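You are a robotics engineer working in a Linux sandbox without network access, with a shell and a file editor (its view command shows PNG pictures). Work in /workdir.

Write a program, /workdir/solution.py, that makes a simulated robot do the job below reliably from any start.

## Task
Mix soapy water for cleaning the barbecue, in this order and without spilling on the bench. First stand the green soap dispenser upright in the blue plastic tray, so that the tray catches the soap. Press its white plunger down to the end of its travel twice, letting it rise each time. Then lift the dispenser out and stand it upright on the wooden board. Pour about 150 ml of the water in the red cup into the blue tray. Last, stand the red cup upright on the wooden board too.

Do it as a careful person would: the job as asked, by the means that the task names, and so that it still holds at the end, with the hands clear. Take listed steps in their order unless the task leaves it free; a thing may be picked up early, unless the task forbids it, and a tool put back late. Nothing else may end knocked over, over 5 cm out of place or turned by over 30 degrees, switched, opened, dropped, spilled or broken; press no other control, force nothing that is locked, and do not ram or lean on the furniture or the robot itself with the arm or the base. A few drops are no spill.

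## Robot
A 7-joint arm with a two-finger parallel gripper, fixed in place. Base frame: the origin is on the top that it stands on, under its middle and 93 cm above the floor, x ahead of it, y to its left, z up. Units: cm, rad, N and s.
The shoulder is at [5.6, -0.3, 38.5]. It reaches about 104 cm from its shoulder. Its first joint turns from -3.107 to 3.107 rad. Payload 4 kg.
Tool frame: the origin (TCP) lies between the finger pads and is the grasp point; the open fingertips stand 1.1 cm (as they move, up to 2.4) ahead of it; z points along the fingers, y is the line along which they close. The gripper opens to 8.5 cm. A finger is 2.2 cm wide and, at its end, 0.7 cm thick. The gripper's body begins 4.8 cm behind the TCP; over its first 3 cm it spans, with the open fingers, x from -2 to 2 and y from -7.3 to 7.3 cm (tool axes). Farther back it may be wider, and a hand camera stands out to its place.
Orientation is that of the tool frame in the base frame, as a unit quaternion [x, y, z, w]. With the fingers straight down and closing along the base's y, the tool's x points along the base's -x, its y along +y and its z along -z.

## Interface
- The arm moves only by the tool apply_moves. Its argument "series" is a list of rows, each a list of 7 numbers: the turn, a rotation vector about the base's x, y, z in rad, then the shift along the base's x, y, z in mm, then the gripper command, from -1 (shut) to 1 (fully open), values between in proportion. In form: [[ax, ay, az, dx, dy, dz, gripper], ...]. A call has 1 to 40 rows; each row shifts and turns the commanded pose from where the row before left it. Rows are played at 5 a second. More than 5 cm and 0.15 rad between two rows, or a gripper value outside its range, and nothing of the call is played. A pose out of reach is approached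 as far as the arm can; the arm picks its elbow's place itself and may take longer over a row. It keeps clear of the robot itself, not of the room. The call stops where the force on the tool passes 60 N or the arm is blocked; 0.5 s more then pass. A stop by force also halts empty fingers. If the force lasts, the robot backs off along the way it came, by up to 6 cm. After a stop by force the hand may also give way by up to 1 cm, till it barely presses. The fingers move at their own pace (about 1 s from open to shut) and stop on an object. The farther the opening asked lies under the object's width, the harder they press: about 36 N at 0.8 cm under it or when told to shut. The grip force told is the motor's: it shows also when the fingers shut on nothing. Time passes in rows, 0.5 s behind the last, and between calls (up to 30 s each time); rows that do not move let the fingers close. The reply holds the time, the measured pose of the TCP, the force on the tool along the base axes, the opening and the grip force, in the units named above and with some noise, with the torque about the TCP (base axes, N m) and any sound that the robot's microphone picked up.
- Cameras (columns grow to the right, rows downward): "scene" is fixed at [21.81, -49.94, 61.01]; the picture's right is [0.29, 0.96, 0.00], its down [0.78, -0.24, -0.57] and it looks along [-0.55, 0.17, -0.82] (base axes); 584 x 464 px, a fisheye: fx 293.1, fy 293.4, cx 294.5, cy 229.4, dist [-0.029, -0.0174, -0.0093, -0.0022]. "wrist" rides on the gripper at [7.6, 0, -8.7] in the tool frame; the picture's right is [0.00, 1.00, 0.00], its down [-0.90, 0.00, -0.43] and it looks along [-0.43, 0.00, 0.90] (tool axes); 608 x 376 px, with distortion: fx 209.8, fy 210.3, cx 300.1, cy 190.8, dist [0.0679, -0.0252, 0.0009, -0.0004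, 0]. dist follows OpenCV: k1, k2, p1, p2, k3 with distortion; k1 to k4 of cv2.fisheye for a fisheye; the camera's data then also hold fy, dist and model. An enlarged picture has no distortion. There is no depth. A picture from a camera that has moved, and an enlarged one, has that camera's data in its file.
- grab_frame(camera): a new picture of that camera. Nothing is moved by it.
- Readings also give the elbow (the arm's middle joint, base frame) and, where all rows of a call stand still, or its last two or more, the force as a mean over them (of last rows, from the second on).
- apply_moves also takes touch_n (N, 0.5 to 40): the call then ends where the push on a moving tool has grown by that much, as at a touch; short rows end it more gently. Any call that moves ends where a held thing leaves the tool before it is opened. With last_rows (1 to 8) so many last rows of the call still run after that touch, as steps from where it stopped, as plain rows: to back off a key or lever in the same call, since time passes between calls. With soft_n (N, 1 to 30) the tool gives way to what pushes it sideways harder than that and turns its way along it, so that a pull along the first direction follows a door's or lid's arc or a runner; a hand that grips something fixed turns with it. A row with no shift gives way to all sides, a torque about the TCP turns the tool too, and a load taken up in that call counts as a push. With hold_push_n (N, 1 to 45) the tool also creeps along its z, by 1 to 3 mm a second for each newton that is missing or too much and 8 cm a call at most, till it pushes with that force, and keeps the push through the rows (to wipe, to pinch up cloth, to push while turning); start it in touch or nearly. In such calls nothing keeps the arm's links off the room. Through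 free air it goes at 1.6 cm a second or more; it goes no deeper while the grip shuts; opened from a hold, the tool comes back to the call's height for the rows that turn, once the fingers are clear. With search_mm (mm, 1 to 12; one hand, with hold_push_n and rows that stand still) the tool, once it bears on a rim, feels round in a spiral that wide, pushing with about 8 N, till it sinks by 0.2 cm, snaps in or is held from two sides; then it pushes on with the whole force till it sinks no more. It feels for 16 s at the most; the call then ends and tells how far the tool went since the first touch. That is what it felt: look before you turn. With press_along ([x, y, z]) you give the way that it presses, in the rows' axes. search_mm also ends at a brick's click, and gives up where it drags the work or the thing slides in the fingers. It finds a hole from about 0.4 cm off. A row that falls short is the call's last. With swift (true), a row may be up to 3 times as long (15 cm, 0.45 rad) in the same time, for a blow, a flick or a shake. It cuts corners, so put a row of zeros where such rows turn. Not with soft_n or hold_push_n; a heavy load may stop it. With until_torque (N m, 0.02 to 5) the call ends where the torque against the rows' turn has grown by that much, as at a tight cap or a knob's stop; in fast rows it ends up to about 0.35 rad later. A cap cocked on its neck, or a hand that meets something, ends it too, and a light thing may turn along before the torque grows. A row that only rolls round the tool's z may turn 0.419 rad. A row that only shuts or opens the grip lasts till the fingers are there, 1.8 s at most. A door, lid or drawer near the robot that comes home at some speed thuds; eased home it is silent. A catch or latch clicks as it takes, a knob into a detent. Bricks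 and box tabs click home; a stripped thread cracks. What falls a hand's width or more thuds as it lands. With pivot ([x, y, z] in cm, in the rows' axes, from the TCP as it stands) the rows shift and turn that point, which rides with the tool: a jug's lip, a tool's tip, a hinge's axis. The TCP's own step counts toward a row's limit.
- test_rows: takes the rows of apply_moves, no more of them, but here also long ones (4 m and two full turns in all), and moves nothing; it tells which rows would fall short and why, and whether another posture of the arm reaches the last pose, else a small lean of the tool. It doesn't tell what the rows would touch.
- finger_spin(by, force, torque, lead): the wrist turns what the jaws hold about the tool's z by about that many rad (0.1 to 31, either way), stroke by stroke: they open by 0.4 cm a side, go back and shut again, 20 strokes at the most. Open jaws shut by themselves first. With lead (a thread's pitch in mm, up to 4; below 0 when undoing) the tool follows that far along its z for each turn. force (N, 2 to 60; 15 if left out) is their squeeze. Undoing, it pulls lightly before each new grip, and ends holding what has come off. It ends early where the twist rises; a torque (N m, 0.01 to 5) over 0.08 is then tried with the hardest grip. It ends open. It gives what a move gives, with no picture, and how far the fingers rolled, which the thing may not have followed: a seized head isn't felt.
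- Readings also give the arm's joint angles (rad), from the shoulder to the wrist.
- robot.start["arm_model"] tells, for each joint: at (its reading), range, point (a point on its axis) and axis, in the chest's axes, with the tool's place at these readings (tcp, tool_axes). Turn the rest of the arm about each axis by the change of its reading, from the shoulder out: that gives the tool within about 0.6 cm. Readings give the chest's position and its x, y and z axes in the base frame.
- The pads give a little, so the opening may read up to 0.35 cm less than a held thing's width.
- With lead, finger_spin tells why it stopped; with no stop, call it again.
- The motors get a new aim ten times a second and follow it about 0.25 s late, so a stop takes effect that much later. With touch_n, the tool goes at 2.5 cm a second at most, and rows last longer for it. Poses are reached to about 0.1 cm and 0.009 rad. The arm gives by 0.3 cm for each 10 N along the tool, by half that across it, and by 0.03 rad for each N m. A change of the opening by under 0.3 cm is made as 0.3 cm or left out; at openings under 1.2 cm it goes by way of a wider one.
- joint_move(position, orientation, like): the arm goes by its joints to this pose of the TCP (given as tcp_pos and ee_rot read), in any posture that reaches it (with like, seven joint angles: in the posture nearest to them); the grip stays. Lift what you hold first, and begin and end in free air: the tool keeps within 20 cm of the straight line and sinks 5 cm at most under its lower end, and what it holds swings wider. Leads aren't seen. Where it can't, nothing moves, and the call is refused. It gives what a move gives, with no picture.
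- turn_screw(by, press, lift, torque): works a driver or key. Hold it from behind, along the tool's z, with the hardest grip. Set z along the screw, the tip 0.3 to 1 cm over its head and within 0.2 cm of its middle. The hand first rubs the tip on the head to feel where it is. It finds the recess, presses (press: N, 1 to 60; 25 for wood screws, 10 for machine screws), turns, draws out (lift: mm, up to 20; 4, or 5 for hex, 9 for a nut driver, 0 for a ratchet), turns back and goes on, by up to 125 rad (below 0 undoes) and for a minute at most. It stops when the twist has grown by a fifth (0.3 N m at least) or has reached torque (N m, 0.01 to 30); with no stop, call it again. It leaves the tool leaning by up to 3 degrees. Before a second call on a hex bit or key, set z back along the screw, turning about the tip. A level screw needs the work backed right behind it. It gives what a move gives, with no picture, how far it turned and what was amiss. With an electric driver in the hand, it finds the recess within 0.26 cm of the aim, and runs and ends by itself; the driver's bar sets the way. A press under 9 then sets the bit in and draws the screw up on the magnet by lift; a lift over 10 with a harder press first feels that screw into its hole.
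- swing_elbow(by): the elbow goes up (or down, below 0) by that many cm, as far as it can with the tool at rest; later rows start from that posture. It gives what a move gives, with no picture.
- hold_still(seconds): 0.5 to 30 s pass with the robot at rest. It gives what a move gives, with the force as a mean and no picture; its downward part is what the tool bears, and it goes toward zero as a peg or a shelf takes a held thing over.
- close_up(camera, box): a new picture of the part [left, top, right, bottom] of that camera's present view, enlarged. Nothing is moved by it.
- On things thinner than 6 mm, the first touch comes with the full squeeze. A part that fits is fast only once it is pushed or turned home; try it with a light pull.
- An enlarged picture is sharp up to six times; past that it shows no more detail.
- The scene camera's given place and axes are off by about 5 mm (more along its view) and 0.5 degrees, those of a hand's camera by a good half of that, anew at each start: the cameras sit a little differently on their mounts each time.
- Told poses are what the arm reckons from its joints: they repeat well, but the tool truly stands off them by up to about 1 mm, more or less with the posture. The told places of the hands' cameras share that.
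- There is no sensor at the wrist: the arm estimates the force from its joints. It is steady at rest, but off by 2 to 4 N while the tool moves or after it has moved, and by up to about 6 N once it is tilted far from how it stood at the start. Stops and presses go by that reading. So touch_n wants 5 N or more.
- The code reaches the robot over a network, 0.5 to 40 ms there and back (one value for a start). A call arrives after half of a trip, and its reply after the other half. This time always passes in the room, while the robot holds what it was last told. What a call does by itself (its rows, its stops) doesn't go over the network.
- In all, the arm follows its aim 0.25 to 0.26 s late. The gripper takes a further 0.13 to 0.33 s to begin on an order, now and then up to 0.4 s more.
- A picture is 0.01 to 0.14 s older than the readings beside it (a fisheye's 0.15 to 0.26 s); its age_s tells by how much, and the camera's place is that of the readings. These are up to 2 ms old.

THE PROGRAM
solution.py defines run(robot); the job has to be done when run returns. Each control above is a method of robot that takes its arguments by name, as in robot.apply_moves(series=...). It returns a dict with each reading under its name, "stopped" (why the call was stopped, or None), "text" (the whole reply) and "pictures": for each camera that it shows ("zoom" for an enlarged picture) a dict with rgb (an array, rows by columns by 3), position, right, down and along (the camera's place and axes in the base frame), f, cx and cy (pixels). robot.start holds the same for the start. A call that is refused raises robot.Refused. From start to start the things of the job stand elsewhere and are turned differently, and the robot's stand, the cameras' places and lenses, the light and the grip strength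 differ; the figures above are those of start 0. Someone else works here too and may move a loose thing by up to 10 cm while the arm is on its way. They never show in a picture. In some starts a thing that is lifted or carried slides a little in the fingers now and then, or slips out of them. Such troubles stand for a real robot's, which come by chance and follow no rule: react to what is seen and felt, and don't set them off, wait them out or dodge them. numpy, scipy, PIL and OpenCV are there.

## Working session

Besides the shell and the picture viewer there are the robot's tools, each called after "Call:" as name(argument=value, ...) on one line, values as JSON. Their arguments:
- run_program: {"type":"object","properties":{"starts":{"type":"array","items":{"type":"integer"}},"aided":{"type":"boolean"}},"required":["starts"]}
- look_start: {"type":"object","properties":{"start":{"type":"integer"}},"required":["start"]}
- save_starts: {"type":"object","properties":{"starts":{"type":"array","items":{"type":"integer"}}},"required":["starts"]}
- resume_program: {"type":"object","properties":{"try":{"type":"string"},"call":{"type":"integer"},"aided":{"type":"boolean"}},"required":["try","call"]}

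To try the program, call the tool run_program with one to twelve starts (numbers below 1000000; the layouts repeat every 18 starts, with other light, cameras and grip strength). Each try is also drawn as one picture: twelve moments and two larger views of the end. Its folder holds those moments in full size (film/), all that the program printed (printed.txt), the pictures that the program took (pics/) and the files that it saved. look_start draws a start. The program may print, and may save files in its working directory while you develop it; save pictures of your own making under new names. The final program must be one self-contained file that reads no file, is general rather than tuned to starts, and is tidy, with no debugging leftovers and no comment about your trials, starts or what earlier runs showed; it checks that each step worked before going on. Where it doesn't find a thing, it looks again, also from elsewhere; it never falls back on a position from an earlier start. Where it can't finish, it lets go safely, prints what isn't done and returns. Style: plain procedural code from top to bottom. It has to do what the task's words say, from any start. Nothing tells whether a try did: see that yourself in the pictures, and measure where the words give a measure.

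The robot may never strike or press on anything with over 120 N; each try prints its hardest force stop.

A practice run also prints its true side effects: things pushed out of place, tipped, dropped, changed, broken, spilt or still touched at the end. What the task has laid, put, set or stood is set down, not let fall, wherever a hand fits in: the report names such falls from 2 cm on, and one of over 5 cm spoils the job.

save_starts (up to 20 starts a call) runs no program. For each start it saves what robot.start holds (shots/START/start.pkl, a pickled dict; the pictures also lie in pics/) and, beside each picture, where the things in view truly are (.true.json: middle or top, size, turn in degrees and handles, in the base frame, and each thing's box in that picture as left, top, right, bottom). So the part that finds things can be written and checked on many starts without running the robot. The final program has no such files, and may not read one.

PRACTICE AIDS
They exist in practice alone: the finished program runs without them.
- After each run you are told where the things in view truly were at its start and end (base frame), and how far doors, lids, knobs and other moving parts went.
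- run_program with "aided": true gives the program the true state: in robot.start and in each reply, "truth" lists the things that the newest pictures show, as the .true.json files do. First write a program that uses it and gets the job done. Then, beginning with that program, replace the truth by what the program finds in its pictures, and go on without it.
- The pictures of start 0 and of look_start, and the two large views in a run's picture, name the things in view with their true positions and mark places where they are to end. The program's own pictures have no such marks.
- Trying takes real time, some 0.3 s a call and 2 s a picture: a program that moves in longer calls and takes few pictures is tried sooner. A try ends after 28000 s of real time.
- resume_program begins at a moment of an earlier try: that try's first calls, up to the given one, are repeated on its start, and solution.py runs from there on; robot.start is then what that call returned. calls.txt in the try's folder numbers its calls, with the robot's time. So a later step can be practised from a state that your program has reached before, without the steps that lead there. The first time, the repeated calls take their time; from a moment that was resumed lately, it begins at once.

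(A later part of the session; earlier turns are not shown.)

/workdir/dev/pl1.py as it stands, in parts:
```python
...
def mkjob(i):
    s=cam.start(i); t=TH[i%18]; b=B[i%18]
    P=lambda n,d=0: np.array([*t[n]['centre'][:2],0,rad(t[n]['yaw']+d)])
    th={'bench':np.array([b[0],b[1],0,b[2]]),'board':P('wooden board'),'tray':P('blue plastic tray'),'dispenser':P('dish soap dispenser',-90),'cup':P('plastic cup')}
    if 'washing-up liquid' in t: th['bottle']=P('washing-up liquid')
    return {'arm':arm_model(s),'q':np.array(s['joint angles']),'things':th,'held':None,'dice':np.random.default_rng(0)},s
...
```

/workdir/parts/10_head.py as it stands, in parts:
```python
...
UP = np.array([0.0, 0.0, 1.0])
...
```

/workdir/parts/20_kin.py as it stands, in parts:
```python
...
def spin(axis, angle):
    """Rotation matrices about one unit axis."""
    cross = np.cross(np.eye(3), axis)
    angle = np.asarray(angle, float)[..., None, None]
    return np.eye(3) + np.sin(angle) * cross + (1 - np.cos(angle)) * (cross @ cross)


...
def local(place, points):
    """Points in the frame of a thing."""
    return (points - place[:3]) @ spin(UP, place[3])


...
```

```bash
cd /workdir && cat parts/30_see.py parts/40_move.py parts/90_surveyonly.py
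```

```text
# ---------------------------------------------------------------- pictures

def project(view, points):
    """Pixel places of points, and whether they lie in the picture."""
    offset = points - view["position"]
    x, y, z = offset @ view["right"], offset @ view["down"], offset @ view["along"]
    k = view.get("dist", np.zeros(4))
    if view.get("model") == "fisheye":
        radius = np.hypot(x, y) + 1e-9
        angle = np.arctan2(radius, z)
        scale = angle * np.polyval([*k[3::-1], 1], angle ** 2) / radius
        x, y, inside = x * scale, y * scale, angle < 1.03
    else:
        x, y = x / np.maximum(z, 0.1), y / np.maximum(z, 0.1)
        square = x * x + y * y
        scale, inside = 1 + k[0] * square + k[1] * square ** 2, (z > 0.5) & (square < 3)
        x, y = (x * scale + 2 * k[2] * x * y + k[3] * (square + 2 * x * x),
                y * scale + 2 * k[3] * x * y + k[2] * (square + 2 * y * y))
    u, v = view["cx"] + view["f"] * x, view["cy"] + view.get("fy", view["f"]) * y
    rows, columns = view["rgb"].shape[:2]
    return u, v, inside & (u > 0) & (u < columns - 1) & (v > 0) & (v < rows - 1)


def in_sight(view, points):
    """Whether points lie in the picture with no part of the robot before them."""
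    rays = points - view["position"]
    length = np.linalg.norm(rays, axis=-1, keepdims=True)
    centres, radii = view["balls"]
    centres = centres - view["position"]
    along = rays / length @ centres.T
    hidden = (along > 0) & (along < length) & ((centres ** 2).sum(1) - along ** 2 < radii ** 2)
    return project(view, points)[2] & ~hidden.any(-1)


def likeness(view, name):
    """How well each pixel's colour fits a thing, from 0 to 1."""
    if name not in view["maps"]:
        smooth = cv2.GaussianBlur(view["rgb"].astype(np.float32) / 255, (0, 0), 0.6)
        hue, colour, light = cv2.split(cv2.cvtColor(smooth, cv2.COLOR_RGB2HSV))
        hue = np.where(hue > 300, hue - 360, hue)
        if name == "tray":
            fit = ramp(np.abs(hue - 232), 40, 25) * ramp(colour, 0.2, 0.5)
        elif name in ("cup", "bottle"):
            fit = ramp(np.abs(hue + 5), 34, 20) * ramp(colour, 0.15, 0.45)
        elif name == "dispenser":
            fit = ramp(np.abs(hue - 132), 68, 36) * ramp(colour, 0.1, 0.22) * ramp(light, 0.2, 0.32)
        elif name == "board":
            fit = ramp(hue + 68 * colour, 84, 62) * ramp(hue, 14, 22) * ramp(colour, 0.18, 0.28)
        elif name == "bench":
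            fit = ramp(np.abs(hue - 48), 22, 14) * ramp(colour, 0.26, 0.4) - 0.6 * ramp(colour, 0.28, 0.18)
            fit = fit * ramp(light, 0.2, 0.35)
        elif name == "white":
            fit = ramp(colour, 0.35, 0.1) * ramp(light, 0.25, 0.45)
        else:
            fit = ramp(light, 0.5, 0.25)
        view["maps"][name] = fit.astype(np.float32)
    return view["maps"][name]


def sampled(view, image, points):
    """An image's values at the places of a two-dimensional array of points."""
    u, v, _ = project(view, points)
    return cv2.remap(image, u.astype(np.float32), v.astype(np.float32), cv2.INTER_LINEAR, None, cv2.BORDER_REPLICATE)


# ---------------------------------------------------------------- finding things

def guesses(views, name, centre, reach, foot, count):
    """Likely places of a thing within reach of a centre, from the pictures laid flat at its heights."""
    step = 2.0 if name == "bench" else 1.0
    _, length, width, _ = np.max(SHAPES[name], axis=0)
    margin = np.ceil((np.hypot(length, width) + 3) / step)
    cells = step * np.arange(-margin - reach // step, margin + reach // step + 1)
    x, y = np.meshgrid(centre[0] + cells, centre[1] + cells)
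    layers = []
    for height, *slab in (SHAPES[name] if length == width else SHAPES[name][-1:]):
        points = np.stack([x, y, np.full_like(x, foot + height)], -1)
        seen = [in_sight(view, points) for view in views]
        total = sum(sampled(view, likeness(view, name), points) * mask for view, mask in zip(views, seen))
        layers.append(((total / (sum(seen) + 0.3)).astype(np.float32), slab))
    u, v = np.meshgrid(*[step * np.arange(-margin, margin + 1)] * 2)
    turns = [0.0] if length == width else np.radians(np.arange(0, 180, 1.5 if name == "bench" else 6))
    scores = np.zeros((len(turns),) + x.shape, np.float32)
    for i, turn in enumerate(turns):
        for layer, slab in layers:
            distance = outside(u * np.cos(turn) + v * np.sin(turn), v * np.cos(turn) - u * np.sin(turn), *slab)
            inner, band = ramp(distance, step / 2, -step / 2), ramp(np.abs(distance - 1.5 * step), 1.5 * step, step / 2)
            kernel = inner / inner.sum() - (0.3 if name == "bench" else 0.8) * band / band.sum()
            scores[i] += cv2.filter2D(layer, -1, kernel.astype(np.float32))
    best = np.where(np.hypot(x - centre[0], y - centre[1]) <= reach, scores.max(0), -9)
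    places = []
    for _ in range(count):
        cell = np.unravel_index(best.argmax(), best.shape)
        places.append(np.array([x[cell], y[cell], foot, turns[scores[:, cell[0], cell[1]].argmax()]]))
        best[np.hypot(x - x[cell], y - y[cell]) < 4] = -9
    return places


def outline(view, name, place):
    """Points on a thing's outline as a camera sees it, and the outward directions across the line of sight."""
    around = level(np.linspace(0, 2 * np.pi, 48, endpoint=False) + np.pi / 48)
    corners = np.vstack([around * radius + np.sign(around) * [length - radius, width - radius, 0] + height * UP
                         for height, length, width, radius in SHAPES[name]])
    rays = corners @ spin(UP, place[3]).T + place[:3] - view["position"]
    middle = (rays / np.linalg.norm(rays, axis=1, keepdims=True)).mean(0)
    plane = np.linalg.svd(middle[None])[2][1:]
    hull = cv2.convexHull((100 * rays @ plane.T / (rays @ middle)[:, None]).astype(np.float32), returnPoints=False)
    ring = rays[np.append(hull, hull[0])]
    ends = np.append(0, np.cumsum(np.linalg.norm(np.cross(ring[1:], ring[:-1]), axis=1)))
    marks = np.linspace(0, ends[-1], 90, endpoint=False)
    points = np.stack([np.interp(marks, ends, column) for column in ring.T], -1)
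    normals = np.cross(points, np.diff(ring, axis=0)[np.searchsorted(ends, marks, "right") - 1])
    normals *= -np.sign(normals @ middle)[:, None] / np.linalg.norm(normals, axis=1, keepdims=True)
    return points + view["position"], normals


def edge_strength(profiles):
    """How sharply each row of values falls at each of its places; 1 is a full step."""
    taps = np.arange(-7, 8) * np.exp(-np.arange(-7, 8) ** 2 / 12.5)
    return cv2.filter2D(profiles, -1, -(taps / taps[8:].sum())[None], borderType=cv2.BORDER_REPLICATE)


def fitted(view, name, place):
    """A thing's place refined by its outline in one picture, the fit's quality and the share of the outline seen."""
    _, length, width, _ = SHAPES[name][-1]
    dx, dy, arc = combinations(*[np.linspace(-5, 5, 15)] * 2, np.linspace(-4, 4, 9) if length != width else [0.0])
    quality, share = 0.0, 0.0
    for blur in (0.3, 0.15, 0.06):
        points, normals = outline(view, name, place)
        seen = in_sight(view, points + 0.5 * normals) & in_sight(view, points - 0.5 * normals)
        if seen.mean() < 0.2:
            return place, 0.0, 0.0
        points, normals = points[seen], normals[seen]
        across = points[:, None] + blur * np.arange(-20, 21)[:, None] * normals[:, None]
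        edges = edge_strength(sampled(view, likeness(view, name), across))
        swing = (np.cross(UP, points - place[:3]) * normals).sum(1) / length
        at = 20 + np.outer(normals[:, 0], dx) + np.outer(normals[:, 1], dy) + np.outer(swing, arc)
        whole, rows = at.astype(int), np.arange(len(points))[:, None]
        score = (edges[rows, whole] * (1 - at % 1) + edges[rows, whole + 1] * (at % 1)).mean(0)
        best = np.argmax(score - 0.0003 * (dx ** 2 + dy ** 2 + arc ** 2))
        place = place + blur * np.array([dx[best], dy[best], 0, arc[best] / length])
        if blur == 0.15:
            quality, share = score[best], seen.mean()
    return place, quality, share


def located(views, name, centre, reach, foot=0.0, allowed=None):
    """The place of a thing near a centre that the pictures agree on best, and its quality."""
    best, best_quality = None, 0.0
    for guess in guesses(views, name, centre, reach, foot, 5):
        if allowed is not None and not allowed(guess):
            continue
        places, qualities, shares = map(np.array, zip(*[fitted(view, name, guess) for view in views]))
        nearness = np.array([30 / np.linalg.norm(view["position"] - guess[:3]) for view in views])
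        quality = (qualities * shares * nearness).sum() / ((shares * nearness).sum() + 0.03)
        if quality > best_quality:
            weights = (np.maximum(qualities, 0) * shares) ** 2 * nearness ** 3 + 1e-9
            best, best_quality = weights @ places / weights.sum(), quality
    return best, best_quality


def spout_turn(views, place):
    """The direction of the dispenser's spout, and by how much it stands out from all others."""
    turns = np.radians(np.arange(0, 360, 2.0))
    line = place[:3] + SPOUT_HEIGHT * UP + np.linspace(2.5, SPOUT_LENGTH - 0.5, 14)[:, None] * level(turns)[:, None]
    score, total = 0.0, 0.05
    for view in views:
        own = fitted(view, "dispenser", place)
        points = line + own[0][:3] - place[:3]
        aside = np.cross(points - view["position"], level(turns)[:, None])
        aside *= 1.0 / np.linalg.norm(aside, axis=-1, keepdims=True)
        left, middle, right = (sampled(view, likeness(view, "white"), points + s * aside) for s in (-1, 0, 1))
        sight = view["position"] - place[:3] - SPOUT_HEIGHT * UP
        weight = own[1] * max(sight[2], 0) * 30 / (sight @ sight)
        ridge = middle - np.maximum(left, right) + 0.3 * (middle - (left + right) / 2) + 0.2 * middle
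        score, total = score + weight * (ridge * in_sight(view, points)).mean(1), total + weight
    best = np.argmax(score)
    others = np.abs(wrapped(turns - turns[best])) > 0.35
    return turns[best], (score[best] - score[others].max()) / total


def camera_shift(views):
    """How far the hand camera sits to the side of its told place: the fingers must look mirrored."""
    y, z = np.meshgrid(np.arange(2.8, 7.0, 0.05), np.arange(-3.0, 2.2, 0.05))
    shifts = np.arange(-1.0, 1.0, 0.02)
    unlike = np.zeros(len(shifts))
    for view in views:
        for i, shift in enumerate(shifts):
            sides = [view["tcp"] + np.stack([0 * y, s * y - shift, z], -1) @ view["tool"].T for s in (-1, 1)]
            unlike[i] += np.abs(np.subtract(*[sampled(view, likeness(view, "dark"), s) for s in sides])).mean()
    return shifts[unlike.argmin()]


def as_view(job, picture, on_hand):
    """A picture with what is needed to read it: the arm's place and the parts of the robot that hide things."""
    centres, radii = arm_balls(job["arm"], job["q"], job["held"]["balls"] if job["held"] else ())
    view = dict(picture)
    view.update(maps={}, tcp=job["tcp"], tool=job["tool"])
    if on_hand:
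        view["position"] = view["position"] + job["camera_shift"] * view["tool"][:, 1]
    apart = np.linalg.norm(centres - view["position"], axis=1) > radii + 1
    view["balls"] = centres[apart], radii[apart]
    return view


# ---------------------------------------------------------------- moving

def noted(job, reply):
    job.update(q=np.array(reply["joint angles"]), tcp=np.array(reply["tcp_pos"]), width=reply["width"],
               tool=Rotation.from_quat(reply["ee_rot"]).as_matrix(), force=np.array(reply["wrist_force"]))
    return reply


def still_held(job):
    return job["width"] > GRIP_WIDTH[job["held"]["name"]] - 0.9


def play(job, tcp, tool, **options):
    """Move through poses, one a row.  Returns why the arm stopped, or None."""
    turns = Rotation.from_matrix([job["tool"], *np.broadcast_to(tool, (len(tcp), 3, 3))])
    shifts = 10 * np.diff(np.vstack([job["tcp"], tcp]), axis=0)
    rows = np.column_stack([(turns[1:] * turns[:-1].inv()).as_rotvec(), shifts, np.full(len(tcp), job["grip"])])
    for first in range(0, len(rows), 40):
        stopped = noted(job, job["robot"].apply_moves(series=rows[first:first + 40].tolist(), **options))["stopped"]
        if stopped:
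            return stopped
    return None


def glide(job, tcp, tool, step=2.0, **options):
    """Move straight to a pose, by `step` cm a row at most."""
    turn = Rotation.from_matrix(tool @ job["tool"].T).as_rotvec()
    rows = int(max(np.linalg.norm(tcp - job["tcp"]) / step, np.linalg.norm(turn) / 0.08)) + 1
    shares = np.arange(1, rows + 1)[:, None] / rows
    tools = Rotation.from_rotvec(shares * turn).as_matrix() @ job["tool"]
    return play(job, job["tcp"] + shares * (tcp - job["tcp"]), tools, **options)


def set_grip(job, command):
    job["grip"] = command
    noted(job, job["robot"].apply_moves(series=[[0, 0, 0, 0, 0, 0, command]] * 4))


def wait(job, seconds):
    noted(job, job["robot"].hold_still(seconds=seconds))


def run_path(job, path):
    """Follow a joint-space path in short joint moves.  Returns whether the arm kept to it."""
    longest = 0.3 if job["held"] else 0.45
    for number, q in enumerate(path[1:], 1):
        if number + 1 < len(path) and np.abs(path[number + 1] - job["q"]).max() < longest:
            continue
        _, _, tcp, tool = chain(job["arm"], q)
        try:
            reply = noted(job, job["robot"].joint_move(
                position=tcp.tolist(), orientation=Rotation.from_matrix(tool).as_quat().tolist(), like=q.tolist()))
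        except job["robot"].Refused:
            return False
        if reply["stopped"] or np.abs(job["q"] - q).max() > 0.25 or (job["held"] and not still_held(job)):
            return False
    return True


def travel(job, ways):
    """Go to the first pose of the cheapest way that has a clear path.  Returns that way's track number."""
    cost, track, first = ways
    cost = cost.copy()
    for _ in range(8):
        if not len(cost) or cost.min() >= BLOCKED or (job["held"] and not still_held(job)):
            break
        best = np.argmin(cost + 0.25 * np.linalg.norm(first - job["q"], axis=1))
        path, path_cost = route(job, first[best])
        if path_cost < BLOCKED and run_path(job, path):
            return track[best]
        cost += 1.5 * ramp(np.abs(first - first[best]).max(1), 1.5, 0.2)
    return None


def least_cost(ways):
    return ways[0].min(initial=BLOCKED)


# ---------------------------------------------------------------- looking

def picture(job, camera="wrist"):
    return as_view(job, job["robot"].grab_frame(camera=camera)["pictures"][camera], camera == "wrist")


def on_free_bench(job, name, place):
    """Whether a place lies on the bench and is not that of another standing thing."""
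    others = [other for key, other in job["things"].items() if key in ("cup", "bottle", "dispenser") and key != name]
    clear = name in ("tray", "board") or all(np.linalg.norm(other[:2] - place[:2]) > 5.5 for other in others)
    return clear and outside(*local(job["things"]["bench"], place[:3])[:2], 85, 25.5, 0) < 0


def update_things(job, view):
    """Bring the places of the things up to date from one picture.  Returns how far each one seen has moved."""
    moved = {}
    for name, old in job["things"].items():
        distance = np.linalg.norm(view["position"] - old[:3])
        if name == "bench" or distance > 75:
            continue
        place, quality, share = fitted(view, name, old)
        if quality < SEEN[name] + 0.15:
            other, other_quality = located([view], name, old, 13, old[2], lambda p: on_free_bench(job, name, p))
            if other_quality > max(quality + 0.08, SEEN[name] + 0.05):
                place, quality, share = fitted(view, name, other)
        if quality >= SEEN[name] and share > 0.35:
            if name in ("cup", "bottle", "dispenser"):
                place[3] = old[3]
            moved[name] = np.linalg.norm(place[:2] - old[:2])
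            job["things"][name] = place
    return moved


def settled_look(job, name):
    """Look until a thing is seen at rest.  Returns how far it is from where it was thought to be, or None."""
    before = job["things"][name].copy()
    for _ in range(6):
        job["view"] = picture(job)
        moved = update_things(job, job["view"]).get(name)
        if moved is None:
            return None
        if moved < 0.5:
            return np.linalg.norm(job["things"][name][:2] - before[:2])
        wait(job, 0.6)
    return None


def go_and_see(job, target, distances, avoid=()):
    """Take the hand camera to a place from which it sees a point, away from the given camera places."""
    if job["held"]:
        heading, dip, side, distance = combinations(HEADINGS, job["held"]["dip"], [-0.7, 0.7], distances)
    else:
        heading, dip, side, distance = combinations(HEADINGS, np.radians([35, 50, 65, 80]), 0.0, distances)
    tool = facing(heading, dip)
    sight = CAMERA_ALONG + np.outer(side, [0, 1, 0]) + (0.0 if job["held"] else -0.22) * CAMERA_DOWN
    sight = np.einsum("nij,nj->ni", tool, sight / np.linalg.norm(sight, axis=1, keepdims=True))
    camera = target - distance[:, None] * sight
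    line = target + np.linspace(0.1, 1, 10)[:, None, None] * (camera - target)
    extra = 1.5 * ramp(-sight[:, 2], 0.95, 0.5) + 0.02 * distance
    for x, y, _, length, width, radius, height in STAND:
        hidden = (outside(line[..., 0] - x, line[..., 1] - y, length, width, radius) < 1) & (line[..., 2] < height)
        extra = extra + 3 * hidden.any(0)
    for place in avoid:
        extra = extra + 3 * ramp(np.linalg.norm(camera - place, axis=1), 25, 8)
    return travel(job, stances(job, (camera - tool @ CAMERA)[:, None], tool[:, None], extra=extra)) is not None


def survey(job, views):
    """Look along the bench with the hand camera and find the things on it."""
    things = job["things"]
    things["bench"] = guesses(views, "bench", np.zeros(2), 76, 0.0, 1)[0]
    find_things(job, views)
    robot_at = local(things["bench"], job["arm"]["point"][0])[0]
    stops = [s for s in robot_at + np.array([-70, -28, 28, 70]) if abs(s) < 74]
    hand_at = local(things["bench"], job["tcp"])[0]
    if abs(hand_at - stops[-1]) < abs(hand_at - stops[0]):
        stops.reverse()
    for repeat in range(2):
        for s in stops[::-1] if repeat else stops:
            target = things["bench"][:3] + s * level(things["bench"][3])
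            if go_and_see(job, target, [45.0, 52.0], [view["position"] for view in views[2:]] if repeat else []):
                views.append(picture(job))
                things["bench"] = guesses(views, "bench", things["bench"], 30, 0.0, 1)[0]
                find_things(job, views)
        missing = [name for name in ("tray", "board", "dispenser", "cup") if name not in things]
        if not missing:
            job["camera_shift"] = camera_shift(views[1:])
            return
    raise RuntimeError("did not find the " + " and the ".join(missing))


def find_things(job, views):
    things = job["things"]
    for name in SEEN:
        things.pop(name, None)
    for name in SEEN:
        place, quality = located(views, name, things["bench"], 84, 0.0, lambda p: on_free_bench(job, name, p))
        if quality >= SEEN[name]:
            things[name] = place
    if "dispenser" in things:
        things["dispenser"][3], job["spout_clarity"] = spout_turn(views, things["dispenser"])


def inspect(job, name):
    """Go and look at a thing, from elsewhere if it is not seen, and read the direction of the dispenser's spout."""
    tried, views = [], []
    for _ in range(4):
        target = job["things"][name][:3] + 0.7 * SHAPES[name][-1][0] * UP
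        if not go_and_see(job, target, [34.0, 42.0], tried):
            break
        tried.append(job["tcp"] + job["tool"] @ CAMERA)
        moved = settled_look(job, name)
        if moved is None:
            continue
        if name != "dispenser":
            return True
        views = [job["view"]] + (views if moved < 1.5 else [])
        job["things"][name][3], job["spout_clarity"] = spout_turn(views, job["things"][name])
        if job["spout_clarity"] > 0.3:
            return True
    return False


def run(robot):
    job = {"robot": robot, "arm": arm_model(robot.start), "things": {}, "held": None, "grip": OPEN,
           "camera_shift": 0.0, "dice": np.random.default_rng(0)}
    noted(job, robot.start)
    pictures = robot.start["pictures"]
    survey(job, [as_view(job, pictures["scene"], False), as_view(job, pictures["wrist"], True)])
    print('shift', job['camera_shift'], 'clarity', job['spout_clarity'])
    for name in ('dispenser', 'cup', 'tray', 'board'):
        print(name, inspect(job, name))
```

```bash
cd /workdir && cat dev/tail.py dev/pl1.py dev/pe1.py dev/mont.py dev/cam.py; ls runs shots | head -60
```

```text
# ======== development logging ========
import pickle as _pickle, time as _time, traceback as _tb
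np.set_printoptions(linewidth=200, suppress=True, precision=2)
_LOG = []; _VIEWS = []; _TRUTH = {}; _JOB = {}
_NAMES = {'board': 'wooden board', 'tray': 'blue plastic tray', 'dispenser': 'dish soap dispenser', 'cup': 'plastic cup', 'bottle': 'washing-up liquid'}
class _Proxy:
    def __init__(s, r):
        s._r = r; s.start = r.start; s.Refused = r.Refused; s.n = 0; s.clock = 0
        for t in r.start.get('truth', []): _TRUTH[t['name']] = t
    def __getattr__(s, name):
        f = getattr(s._r, name)
        def call(**k):
            s.n += 1
            try: r = f(**k)
            except s._r.Refused as e:
                print('  REFUSED', s.n, name, str(e)[:300]); raise
            for t in r.get('truth', []) or []: _TRUTH[t['name']] = t
            s.clock = r.get('clock', s.clock)
            _LOG.append((s.n, name, k, {a: b for a, b in r.items() if a != 'pictures'}))
            if r.get('stopped') and 'as much as was asked' not in r['text']: print('  STOPPED', s.n, name, r['stopped'], r['text'][:300].replace('\n', ' | '))
            if name == 'joint_move':
                d = np.abs(np.array(r['joint angles']) - k['like']).max()
                if d > 0.08: print('  off plan', s.n, np.array(k['like']), r['joint angles'])
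            return r
        return call
def _tag(): return '[%3d %5.1fs]' % (_JOB['job']['robot'].n, _JOB['job']['robot'].clock)
def _err(name, p):
    t = _TRUTH.get(_NAMES.get(name))
    if t is None: return '%s@(%.1f,%.1f)' % (name[:4], p[0], p[1])
    s = '%s(%.2f,%.2f' % (name[:4], p[0] - t['centre'][0], p[1] - t['centre'][1])
    if name in ('tray', 'board'): s += ',%.0f' % np.degrees(wrapped(2 * (p[3] - np.radians(t['yaw']))) / 2)
    if name == 'dispenser': s += ',%.0f' % np.degrees(wrapped(p[3] - np.radians(t['yaw'] - 90)))
    return s + ')'
def _wrap(name, after):
    if name not in globals(): return
    f = globals()[name]
    def g(*a, **k):
        if isinstance(a[0], dict) and 'robot' in a[0]: _JOB['job'] = a[0]
        t = _time.process_time(); r = f(*a, **k); after(r, _time.process_time() - t, *a, **k); return r
    globals()[name] = g
def _keep(r, t, job, *a, **k):
    _VIEWS.append({'view': {a: b for a, b in r.items() if a != 'maps'}, 'truth': dict(_TRUTH), 'n': job['robot'].n, 'q': job['q'], 'width': job['width'],
                   'things': {a: b.copy() for a, b in job['things'].items()}, 'held': _pickle.loads(_pickle.dumps(job['held'])), 'shift': job['camera_shift']})
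_wrap('as_view', _keep)
_wrap('find_things', lambda r, t, job, *a: print(_tag(), 'find', ' '.join(_err(n, p) for n, p in job['things'].items()), '%.1fs' % t))
_wrap('update_things', lambda r, t, job, *a: print(_tag(), 'look', ' '.join(_err(n, job['things'][n]) + 'm%.1f' % m for n, m in r.items())))
_wrap('route', lambda r, t, job, goal: print(_tag(), 'route', goal, 'cost %.2f %.1fs' % (r[1], t)))
_wrap('stances', lambda r, t, *a, **k: t > 0.5 and print(_tag(), 'stances n=%d best %.2f %.1fs' % (len(r[0]), least_cost(r), t)))
_wrap('spout_turn', lambda r, t, *a: print('      spout %.0f clarity %.2f' % (np.degrees(r[0]), r[1])))
#EXTRA
_run = run
def run(robot):
    try: _run(_Proxy(robot))
    except Exception: print(_tb.format_exc())
    _pickle.dump({'log': _LOG, 'views': _VIEWS, 'arm_model': robot.start['arm_model'], 'chest position': robot.start['chest position']}, open('log.pkl', 'wb'))
import sys,time,pickle,numpy as np
import cam
src=''.join(open('../parts/'+f).read() for f in ['10_head.py','20_kin.py']); exec(src)
np.set_printoptions(linewidth=200,suppress=True,precision=2)
TH=pickle.load(open('TH.pkl','rb')); B=pickle.load(open('BENCH.pkl','rb'))
rad=np.radians
def mkjob(i):
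    s=cam.start(i); t=TH[i%18]; b=B[i%18]
    P=lambda n,d=0: np.array([*t[n]['centre'][:2],0,rad(t[n]['yaw']+d)])
    th={'bench':np.array([b[0],b[1],0,b[2]]),'board':P('wooden board'),'tray':P('blue plastic tray'),'dispenser':P('dish soap dispenser',-90),'cup':P('plastic cup')}
    if 'washing-up liquid' in t: th['bottle']=P('washing-up liquid')
    return {'arm':arm_model(s),'q':np.array(s['joint angles']),'things':th,'held':None,'dice':np.random.default_rng(0)},s
def pick_track(foot,heading,dip,height):
    tool=facing(heading,dip); grip=foot+height*UP-0.3*level(heading)
    back=np.array([12,8,4,0,0,0,0.]); up=np.array([0,0,0,0,3,6,9.])
    return grip[:,None]-back[:,None]*tool[:,None,:,2]+up[:,None]*UP, tool[:,None]
if __name__=='__main__':
  for L in range(18):
    job,s=mkjob(L); th=job['things']
    q=job['q']; _,_,p,R=chain(job['arm'],q); 
    out='%2d '%L
    for name,h in (('dispenser',7.6),('cup',7.2)):
        t0=time.time()
        hd,dip=combinations(rad(np.arange(0,360,10)),rad([15,22,30]))
        tcp,tool=pick_track(th[name][:3],hd,dip,h)
        rel=np.abs(wrapped(th[name][3]-hd))
        extra=BLOCKED*(rel>rad(125)) if name=='dispenser' else 0
        c,tr,qq=stances(job,tcp,tool,skip=(name,) if name=='dispenser' else ('cup','dispenser'),extra=extra)
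        out+='%s n=%3d '%(name[:4],len(set(tr)))
        if len(c): out+='c=%.2f hd=%4.0f dip=%2.0f %s t=%.1f | '%(c[0],np.degrees(hd[tr[0]]),np.degrees(dip[tr[0]]),qq[0],time.time()-t0)
    print(out)
import sys,time,pickle,numpy as np
import cam
src=''.join(open('../parts/'+f).read() for f in ['10_head.py','20_kin.py','30_see.py']); exec(src)
np.set_printoptions(linewidth=200,suppress=True,precision=2)
TH=pickle.load(open('TH.pkl','rb')); B=pickle.load(open('BENCH.pkl','rb'))
rad=np.radians
NAMES={'board':'wooden board','tray':'blue plastic tray','dispenser':'dish soap dispenser','cup':'plastic cup','bottle':'washing-up liquid'}
def views0(i):
    s=cam.start(i)
    job={'arm':arm_model(s),'q':np.array(s['joint angles']),'held':None,'at':np.array(s['tcp_pos']),'held_tool':Rotation.from_quat(s['ee_rot']).as_matrix(),'camera_shift':0}
    return job,[as_view(job,s['pictures'][c],c=='wrist') for c in ('scene','wrist')]
if __name__=='__main__':
  for i in map(int,sys.argv[1:]):
    job,V=views0(i); t0=time.process_time(); b=B[i%18]
    g=guesses(V,'bench',np.zeros(2),76,0,1)[0]
    e=local(np.array([b[0],b[1],0,b[2]]),g[:3])
    out='%3d bench %5.1f %5.1f %5.1f sh %5.2f t%.1f|'%(i,e[0],e[1],np.degrees(wrapped(2*(g[3]-b[2]))/2),camera_shift(V[1:]),time.process_time()-t0)
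    onb=lambda p: outside(*local(g,p[:3])[:2],85,25,0)<0
    for n in NAMES:
        p,q=located(V,n,g,82,0,onb)
        t=TH[i%18].get(NAMES[n])
        if p is None: out+=' %s none        |'%n[:4]; continue
        err=np.hypot(*(p[:2]-t['centre'][:2])) if t else -1
        out+=' %s q%.2f e%5.1f'%(n[:4],q,err)
        if n in('board','tray'): out+=' a%4.0f'%np.degrees(wrapped(2*(p[3]-rad(t['yaw'])))/2)
        if n=='dispenser':
            a,m=spout_turn(V,p); out+=' a%4.0f m%.2f'%(np.degrees(wrapped(a-rad(t['yaw']-90))),m)
        out+='|'
    print(out,'%.1f'%(time.process_time()-t0),flush=True)
import sys,cv2,numpy as np
out=sys.argv[1]; cols=int(sys.argv[2]); ims=[cv2.imread(f) for f in sys.argv[3:]]
h=max(i.shape[0] for i in ims); w=max(i.shape[1] for i in ims)
rows=(len(ims)+cols-1)//cols
M=np.zeros((rows*h,cols*w,3),np.uint8)
for k,i in enumerate(ims):
    y,x=k//cols*h,k%cols*w
    M[y:y+i.shape[0],x:x+i.shape[1]]=i
    cv2.putText(M,'/'.join(sys.argv[3+k].split('/')[-3::2]),(x+3,y+14),0,0.45,(255,0,255),1)
cv2.imwrite(out,M)
import numpy as np, cv2, pickle, json
def project(pic,P):
    d=np.asarray(P,float)-pic['position']
    X,Y,Z=d@pic['right'],d@pic['down'],d@pic['along']
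    k=pic.get('dist')
    if pic.get('model')=='fisheye':
        r=np.hypot(X,Y)+1e-9; t=np.arctan2(r,Z); t2=t*t
        s=t*(1+t2*(k[0]+t2*(k[1]+t2*(k[2]+t2*k[3]))))/r
        x,y=X*s,Y*s; ok=t<1.1
    else:
        x,y=X/np.maximum(Z,1e-3),Y/np.maximum(Z,1e-3); ok=Z>0.5
        if k is not None:
            r2=x*x+y*y; ok=ok&(r2<3.0); s=1+k[0]*r2+k[1]*r2*r2
            x,y=x*s+2*k[2]*x*y+k[3]*(r2+2*x*x),y*s+k[2]*(r2+2*y*y)+2*k[3]*x*y
    return np.stack([pic['cx']+pic['f']*x,pic['cy']+pic.get('fy',pic['f'])*y],-1),ok
def rays(pic,uv):
    uv=np.asarray(uv,float).reshape(-1,1,2)
    K=np.array([[pic['f'],0,pic['cx']],[0,pic.get('fy',pic['f']),pic['cy']],[0,0,1]])
    if pic.get('model')=='fisheye': n=cv2.fisheye.undistortPoints(uv,K,np.array(pic['dist']))
    else: n=cv2.undistortPoints(uv,K,np.array(pic.get('dist',np.zeros(5))))
    n=n.reshape(-1,2)
    d=n[:,:1]*pic['right']+n[:,1:]*pic['down']+pic['along']
    return d/np.linalg.norm(d,axis=1,keepdims=True)
def onplane(pic,uv,z=0):
    d=rays(pic,uv); return pic['position']+d*((z-pic['position'][2])/d[:,2:])
def ortho(pic,z,x0,x1,y0,y1,res):
    X,Y=np.meshgrid(np.arange(x0,x1,res),np.arange(y1,y0,-res))
    uv,ok=project(pic,np.stack([X,Y,X*0+z],-1))
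    uv[~ok]=-10
    return cv2.remap(pic['rgb'],uv[...,0].astype('f4'),uv[...,1].astype('f4'),cv2.INTER_LINEAR)
def start(i): return pickle.load(open(f'/workdir/shots/{i}/start.pkl','rb'))
def things(i):
    th={}
    for c in ['scene','wrist']:
        for t in json.load(open(f'/workdir/shots/{i}/pics/000_{c}.true.json'))['things']: th[t['name']]=t
    return th
runs:
002_start1
003_start10
004_start17
005_start17
005_start35
006_start107
006_start125
006_start143
006_start161
006_start179
006_start197
006_start215
006_start233
006_start251
006_start53
006_start71
006_start89
007_start143
008_start71
014_start125
014_start19
014_start36

shots:
0
1
10
100
101
102
103
104
105
106
107
108
109
11
110
111
112
113
114
115
116
12
125
13
14
15
16
17
18
19
2
20
21
22
23
```

View /workdir/start0/pics/000_scene.png

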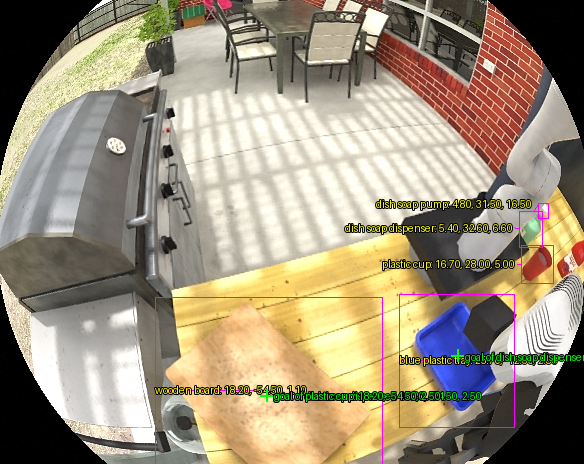

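View /workdir/start0/pics/000_wrist.png

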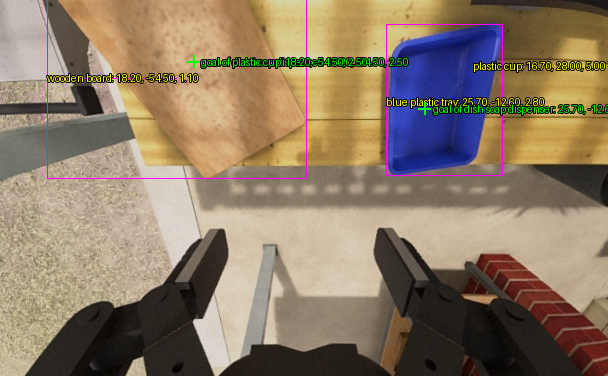

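```bash
cd /workdir && ls runs/014_start19 runs/014_start19/* | head -60; cat runs/014_start19/printed.txt; cat dev/fing.py dev/nets.py dev/nets2.py
```

```text
runs/014_start19/calls.txt
runs/014_start19/film.png
runs/014_start19/log.pkl
runs/014_start19/printed.txt
runs/014_start19/solution.py

runs/014_start19:
calls.txt
film
film.png
log.pkl
pics
printed.txt
solution.py

runs/014_start19/film:
00_0s.png
01_7s.png
02_14s.png
03_24s.png
04_30s.png
05_35s.png
06_40s.png
07_49s.png
08_54s.png
09_67s.png
10_73s.png
11_73s.png

runs/014_start19/pics:
000_scene.json
000_scene.png
000_wrist.json
000_wrist.png
003_wrist.json
003_wrist.png
007_wrist.json
007_wrist.png
034_wrist.json
034_wrist.png
046_wrist.json
046_wrist.png
049_wrist.json
049_wrist.png
053_wrist.json
053_wrist.png
055_wrist.json
055_wrist.png
059_wrist.json
059_wrist.png
      spout 40 clarity 1.13
[  0   0.0s] find benc@(24.0,42.0) tray(-0.44,-0.24,-0) boar(0.17,0.07,-1) disp(0.19,-0.22,3) cup(-0.11,-0.18) 0.6s
[  0   0.0s] route [ 0.75  0.59 -0.    1.38 -0.41  0.9   1.04] cost 0.38 0.0s
      spout 40 clarity 1.13
[  3   4.4s] find benc@(24.0,42.0) tray(-0.23,0.17,-0) boar(-0.21,-0.06,-0) disp(0.19,-0.22,3) cup(-0.11,-0.19) 0.7s
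[  3   4.4s] route [ 1.07  0.07  0.    2.   -0.2   1.05  1.48] cost 0.30 0.0s
      spout 40 clarity 1.22
[  6   8.4s] find benc@(24.0,42.0) tray(-0.10,-0.10,-0) boar(-0.09,-0.01,-0) disp(0.22,-0.07,3) cup(-0.07,-0.16) bott@(-18.9,16.0) 0.9s
[  6   8.4s] route [ 2.24  0.11 -0.9   1.99 -0.09  1.02  1.28] cost 1.92 0.2s
  off plan 11 [ 1.04  0.4  -0.52  0.28 -0.03  1.25  0.78] [1.065, 0.398, -0.436, 0.281, -0.086, 1.253, 0.787]
  STOPPED 13 joint_move the arm was blocked (hand on something outside); the commanded pose is now the measured one clock: 22.2 | tcp_pos: [-22.78, 28.31, 102.57] | ee_rot: [-0.132, 0.752, 0.587, -0.27] | wrist_force: [5.9, -4.4, -4.8] | moment: [0.2, 0.55, 0.03] | width: 8.55 | grip_force: 0.2 | joint angles: [1.564, -0.134, -0.719, 0.595, 0.093, 1.251, 1.18] | elbow: [6.59, -6.1, 80.11] | chest position: [-0.02, -0.02, 38.49] | ch
  off plan 13 [ 1.83 -0.15 -0.82  0.84 -0.11  1.32  1.24] [1.564, -0.134, -0.719, 0.595, 0.093, 1.251, 1.18]
[ 13  22.2s] route [ 2.46 -0.06 -0.91  2.1   0.03  0.92 -0.43] cost 1.11 0.4s
  STOPPED 14 joint_move the arm was blocked (hand on something outside); the commanded pose is now the measured one clock: 24.1 | tcp_pos: [-25.11, 29.74, 102.68] | ee_rot: [-0.086, 0.716, 0.627, -0.293] | wrist_force: [8.1, -2.9, -5.9] | moment: [0.16, 0.71, -0.23] | width: 8.55 | grip_force: 0.5 | joint angles: [1.688, -0.187, -0.674, 0.826, 0.264, 0.977, 0.976] | elbow: [7.59, -8.12, 79.8] | chest position: [-0.02, -0.01, 38.49
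  off plan 14 [ 1.79 -0.12 -0.77  0.97  0.08  1.17  0.78] [1.688, -0.187, -0.674, 0.826, 0.264, 0.977, 0.976]
[ 14  24.1s] route [-2.27  0.01  0.45  2.06  0.18  1.   -1.21] cost 4.39 0.4s
  off plan 15 [ 1.43 -0.18 -0.45  0.72  0.17  0.81  0.63] [1.487, -0.175, -0.422, 0.724, 0.185, 0.939, 0.644]
  STOPPED 16 joint_move the arm was blocked (hand on something outside); the commanded pose is now the measured one clock: 27.3 | tcp_pos: [-6.94, 37.63, 108.7] | ee_rot: [0.216, 0.647, 0.644, -0.347] | wrist_force: [3.3, -0.3, -5.2] | moment: [-0.24, -0.06, 0.37] | width: 8.52 | grip_force: 0.1 | joint angles: [1.443, -0.18, -0.426, 0.716, 0.154, 0.963, 0.6] | elbow: [5.6, -7.8, 79.78] | chest position: [-0.0, -0.0, 38.49] | chest 
  off plan 16 [ 1.09 -0.11 -0.2   0.64  0.11  0.58  0.21] [1.443, -0.18, -0.426, 0.716, 0.154, 0.963, 0.6]
[ 16  27.3s] route [-2.54 -0.15  0.45  1.95  0.    1.16  0.38] cost 73.93 0.4s
[ 16  27.3s] route [-2.44  0.15  0.91  1.96 -0.32  1.15  1.91] cost 78.36 0.4s
[ 16  27.3s] route [ 2.44  0.16 -1.29  1.78  0.34  1.34 -1.71] cost 1.82 0.1s
  off plan 18 [ 2.25 -0.2  -0.62  0.38  0.71  1.66  0.34] [2.211, -0.211, -0.569, 0.398, 0.627, 1.635, 0.358]
  off plan 23 [ 2.1  -0.05 -0.91  1.29  0.44  1.21 -0.76] [1.986, -0.052, -1.014, 1.29, 0.429, 1.201, -0.747]
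  off plan 24 [ 2.18  0.   -0.99  1.46  0.4   1.26 -1.1 ] [2.035, 0.007, -1.143, 1.457, 0.405, 1.262, -1.105]
      spout 40 clarity 1.13
[ 27  45.2s] find benc@(24.0,42.0) tray(-0.10,-0.10,-0) boar(-0.09,-0.01,-0) disp(0.21,-0.06,3) cup(-0.08,-0.17) bott(-0.30,-0.72) 1.0s
shift -0.03999999999999915 clarity 1.1304400211291976
[ 27  45.2s] route [ 1.39  0.21  0.    1.92  0.2   1.04 -1.84] cost 2.41 0.4s
  STOPPED 30 joint_move the arm was blocked (hand on something outside); the commanded pose is now the measured one clock: 52.5 | tcp_pos: [-11.38, 31.17, 92.9] | ee_rot: [0.723, 0.368, 0.26, -0.524] | wrist_force: [2.4, -3.2, -6.4] | moment: [0.11, 0.05, 0.22] | width: 8.52 | grip_force: 0.0 | joint angles: [1.267, -0.305, -0.789, 0.874, 0.351, 1.363, -1.08] | elbow: [2.8, -12.71, 78.49] | chest position: [-0.01, -0.01, 38.49] | ch
  off plan 30 [ 1.29 -0.29 -0.81  0.86  0.4   1.18 -1.14] [1.267, -0.305, -0.789, 0.874, 0.351, 1.363, -1.08]
[ 30  52.5s] route [ 1.2  -0.08  0.    1.97  0.06  1.09 -0.35] cost 0.93 0.1s
[ 36  61.5s] look tray(-0.68,-0.10,0)m0.6 disp(-0.00,0.15,3)m0.3 cup(-0.12,0.01)m0.2 bott(-2.52,-0.94)m2.2
      spout 36 clarity 0.59
dispenser True
[ 36  61.5s] route [ 1.55 -0.04  0.    1.97 -0.04  1.04  0.22] cost 0.21 0.0s
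  off plan 37 [ 1.47 -0.05 -0.    1.96 -0.02  1.05  0.09] [1.306, -0.044, -0.159, 1.962, -0.023, 1.052, 0.103]
  off plan 38 [ 1.55 -0.04  0.    1.97 -0.04  1.04  0.22] [1.342, -0.031, -0.199, 1.96, -0.045, 1.042, 0.225]
[ 39  64.9s] look tray(-0.06,-0.44,-0)m0.7 disp(0.23,0.05,-1)m0.3 cup(-0.12,0.11)m0.1 bott(-1.20,-0.21)m1.5
cup True
[ 39  64.9s] route [ 1.19  0.51 -0.    1.63 -0.05  0.83  0.24] cost 0.21 0.0s
[ 42  67.8s] look tray(-0.17,0.61,-1)m1.1 disp(0.06,-0.38,-1)m0.5
[ 44  68.9s] look tray(-0.21,0.61,-1)m0.0 disp(0.02,-0.34,-1)m0.1
tray True
[ 44  68.9s] route [ 0.86  1.07 -0.    0.73 -0.    0.91  0.01] cost 0.33 0.0s
[ 47  72.8s] look boar(-0.18,0.03,-0)m0.1
board True
from cam import *
from scipy.spatial.transform import Rotation
ims=[]
for i in (18,19,20,21,22,23):
    s=start(i); p=s['pictures']['wrist']; R=Rotation.from_quat(s['ee_rot']).as_matrix(); t=np.array(s['tcp_pos'])
    k=5; x0,y0=160,215
    im=cv2.resize(np.ascontiguousarray(p['rgb'][y0:y0+100,x0:x0+290,::-1]),None,fx=k,fy=k,interpolation=cv2.INTER_CUBIC)
    im=(255*(im/255.)**0.7).astype('u1')
    for sg in(-1,1):
        C=np.array([(1.1,4.95,-2.0),(1.1,4.95,1.1),(1.1,4.25,1.1),(-1.1,4.25,1.1),(-1.1,4.25,-2.6)])*[1,sg,1]
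        uv,_=project(p,C@R.T+t)
        cv2.polylines(im,[((uv-[x0,y0]+.5)*k).round().astype('i4')],False,(255,0,255),1)
    ims.append(im[:330])
cv2.imwrite('/tmp/m.png',np.vstack(ims))
from cam import *
B=pickle.load(open('BENCH.pkl','rb'))
def tobench(pic,b):
    c,s=np.cos(b[2]),np.sin(b[2]); R=np.array([[c,s,0],[-s,c,0],[0,0,1]])
    p=dict(pic); p['position']=R@(pic['position']-[b[0],b[1],0])
    for k in('right','down','along'): p[k]=R@pic[k]
    return p
pics=[]
for i in list(range(117))+[125]:
    p=tobench(start(i)['pictures']['scene'],B[i%18]); p['id']=i
    G=np.array([[s,-30,z] for s in range(-80,81,10) for z in (70,85,100,115)])
    uv,ok=project(p,G); ok&=(uv[:,0]>0)&(uv[:,0]<583)&(uv[:,1]>0)&(uv[:,1]<463)
    p['n']=ok.sum(); pics.append(p)
L=pickle.load(open('../runs/008_start71/log.pkl','rb'))
for k,(tag,r) in enumerate(L):
    if tag=='up':
        p=tobench(r['pictures']['wrist'],B[17]); p['id']='w%d'%k; p['n']=99; pics.append(p)
pickle.dump(pics,open('/tmp/netpics.pkl','wb'))
pics.sort(key=lambda p:-p['n'])
ims=[]
for p in pics[:20]:
    im=np.zeros((464,608,3),'u1'); h,w=p['rgb'].shape[:2]; im[:h,:w]=p['rgb'][...,::-1]
    cv2.putText(im,'%s %s'%(p['id'],p['position'].round()),(5,455),0,.6,(255,0,255),2); ims.append(im)
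cv2.imwrite('/tmp/m.png',cv2.resize(np.vstack([np.hstack(ims[k*4:k*4+4]) for k in range(5)]),None,fx=.8,fy=.8,interpolation=cv2.INTER_AREA))
from cam import *
pics={p['id']:p for p in pickle.load(open('/tmp/netpics.pkl','rb'))}
ims=[]
for i in (98,65,53,83,27,'w5'):
    p=pics[i]; im=np.zeros((464,608,3),'u1'); h,w=p['rgb'].shape[:2]; im[:h,:w]=p['rgb'][...,::-1]; im=cv2.resize(im,None,fx=1.6,fy=1.6)
    for t,z,c in ((-20,70,(0,0,255)),(-25,70,(0,255,0)),(-25,75,(255,255,0)),(-20,75,(255,0,255)),(-25,120,(0,255,255)),(-20,120,(255,0,0))):
        P=np.array([[s,t,z] for s in np.arange(-110,111,5.)]); uv,ok=project(p,P)
        for k in np.nonzero(ok)[0]:
            cv2.circle(im,tuple(((uv[k]+.5)*1.6).astype(int)),3 if P[k,0]%50==0 else 1,c,-1)
    cv2.putText(im,'%s %s'%(p['id'],p['position'].round()),(5,730),0,.6,(255,0,255),2); ims.append(im)
cv2.imwrite('/tmp/m.png',np.vstack([np.hstack(ims[k*2:k*2+2]) for k in range(3)]))
```

```bash
cd /workdir/dev && cat > t7.py <<'E'
from pl1 import *
for L in range(18):
    job,s=mkjob(L); b=job['things']['bench']
    sh=local(b,job['arm']['point'][0]); xa=spin(UP,b[3]).T@[1,0,0]
    print(L,'shoulder',sh[:2],'base x in bench',np.degrees(np.arctan2(xa[1],xa[0])).round(), 'mast',local(b,np.array([-6.5,17,0]))[:2], ' '.join('%s(%.0f,%.0f)'%(n[:4],*local(b,p[:3])[:2]) for n,p in job['things'].items() if n!='bench'))
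E
python t7.py
```

```text
0 shoulder [-10.74   7.  ] base x in bench -90.0 mast [ 6.25 19.5 ] boar(-65,-5) tray(-23,-13) disp(22,8) cup(17,-4)
1 shoulder [43.75 17.24] base x in bench 135.0 mast [40.58 -3.62] boar(-47,10) tray(-8,-7) disp(11,6) cup(18,-9) bott(49,-12)
2 shoulder [54.25  8.47] base x in bench -135.0 mast [75.12  5.33] boar(-39,8) tray(-4,6) disp(14,17) cup(30,3) bott(49,-12)
3 shoulder [52.27 12.75] base x in bench 180.0 mast [64.75 -4.25] boar(-44,4) tray(0,4) disp(26,1) cup(43,-19) bott(53,-20)
4 shoulder [49.26 12.24] base x in bench 135.0 mast [46.08 -8.62] boar(-39,-3) tray(-4,-10) disp(23,12) cup(11,-6) bott(57,-12)
5 shoulder [58.   12.24] base x in bench 135.0 mast [54.83 -8.62] boar(-25,-2) tray(11,-7) disp(8,19) cup(26,-21) bott(65,-12)
6 shoulder [18.49  6.75] base x in bench -90.0 mast [35.5  19.25] boar(-66,2) tray(-24,4) disp(-6,7) cup(20,-21)
7 shoulder [-11.25   7.01] base x in bench -90.0 mast [ 5.75 19.5 ] boar(-47,-4) tray(2,-15) disp(38,11) cup(33,-8) bott(54,-15)
8 shoulder [42.5  13.02] base x in bench 180.0 mast [55. -4.] boar(-36,-10) tray(3,-12) disp(22,-8) cup(25,-19) bott(63,-12)
9 shoulder [-20.25   7.  ] base x in bench -90.0 mast [-3.25 19.5 ] boar(-58,-8) tray(-1,-15) disp(13,12) cup(29,-2) bott(47,-12)
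10 shoulder [42.98 12.51] base x in bench 180.0 mast [55.5 -4.5] boar(-34,1) tray(-0,-12) disp(1,12) cup(16,-17)
11 shoulder [43.01  8.49] base x in bench -135.0 mast [63.87  5.33] boar(-46,2) tray(-3,-11) disp(17,10) cup(25,-18) bott(52,-19)
12 shoulder [-60.49   3.  ] base x in bench 0.0 mast [-73.  20.] boar(-32,0) tray(2,14) disp(32,18) cup(38,-7)
13 shoulder [-60.73  -1.5 ] base x in bench 0.0 mast [-73.25  15.5 ] boar(-36,-3) tray(10,2) disp(29,14) cup(33,-9)
14 shoulder [-22.49   6.99] base x in bench -90.0 mast [-5.5 19.5] boar(-59,10) tray(-9,-16) disp(12,-7) cup(23,-5) bott(43,-12)
15 shoulder [-43.01   3.77] base x in bench -45.0 mast [-39.83  24.62] boar(-17,-12) tray(9,14) disp(25,-2) cup(37,2)
16 shoulder [44.77  8.76] base x in bench -135.0 mast [65.62  5.58] boar(-54,8) tray(-16,7) disp(4,-7) cup(16,10) bott(41,-12)
17 shoulder [-61.5    3.24] base x in bench 0.0 mast [-74.    20.25] boar(-40,-7) tray(-12,14) disp(23,5) cup(28,-10)
```

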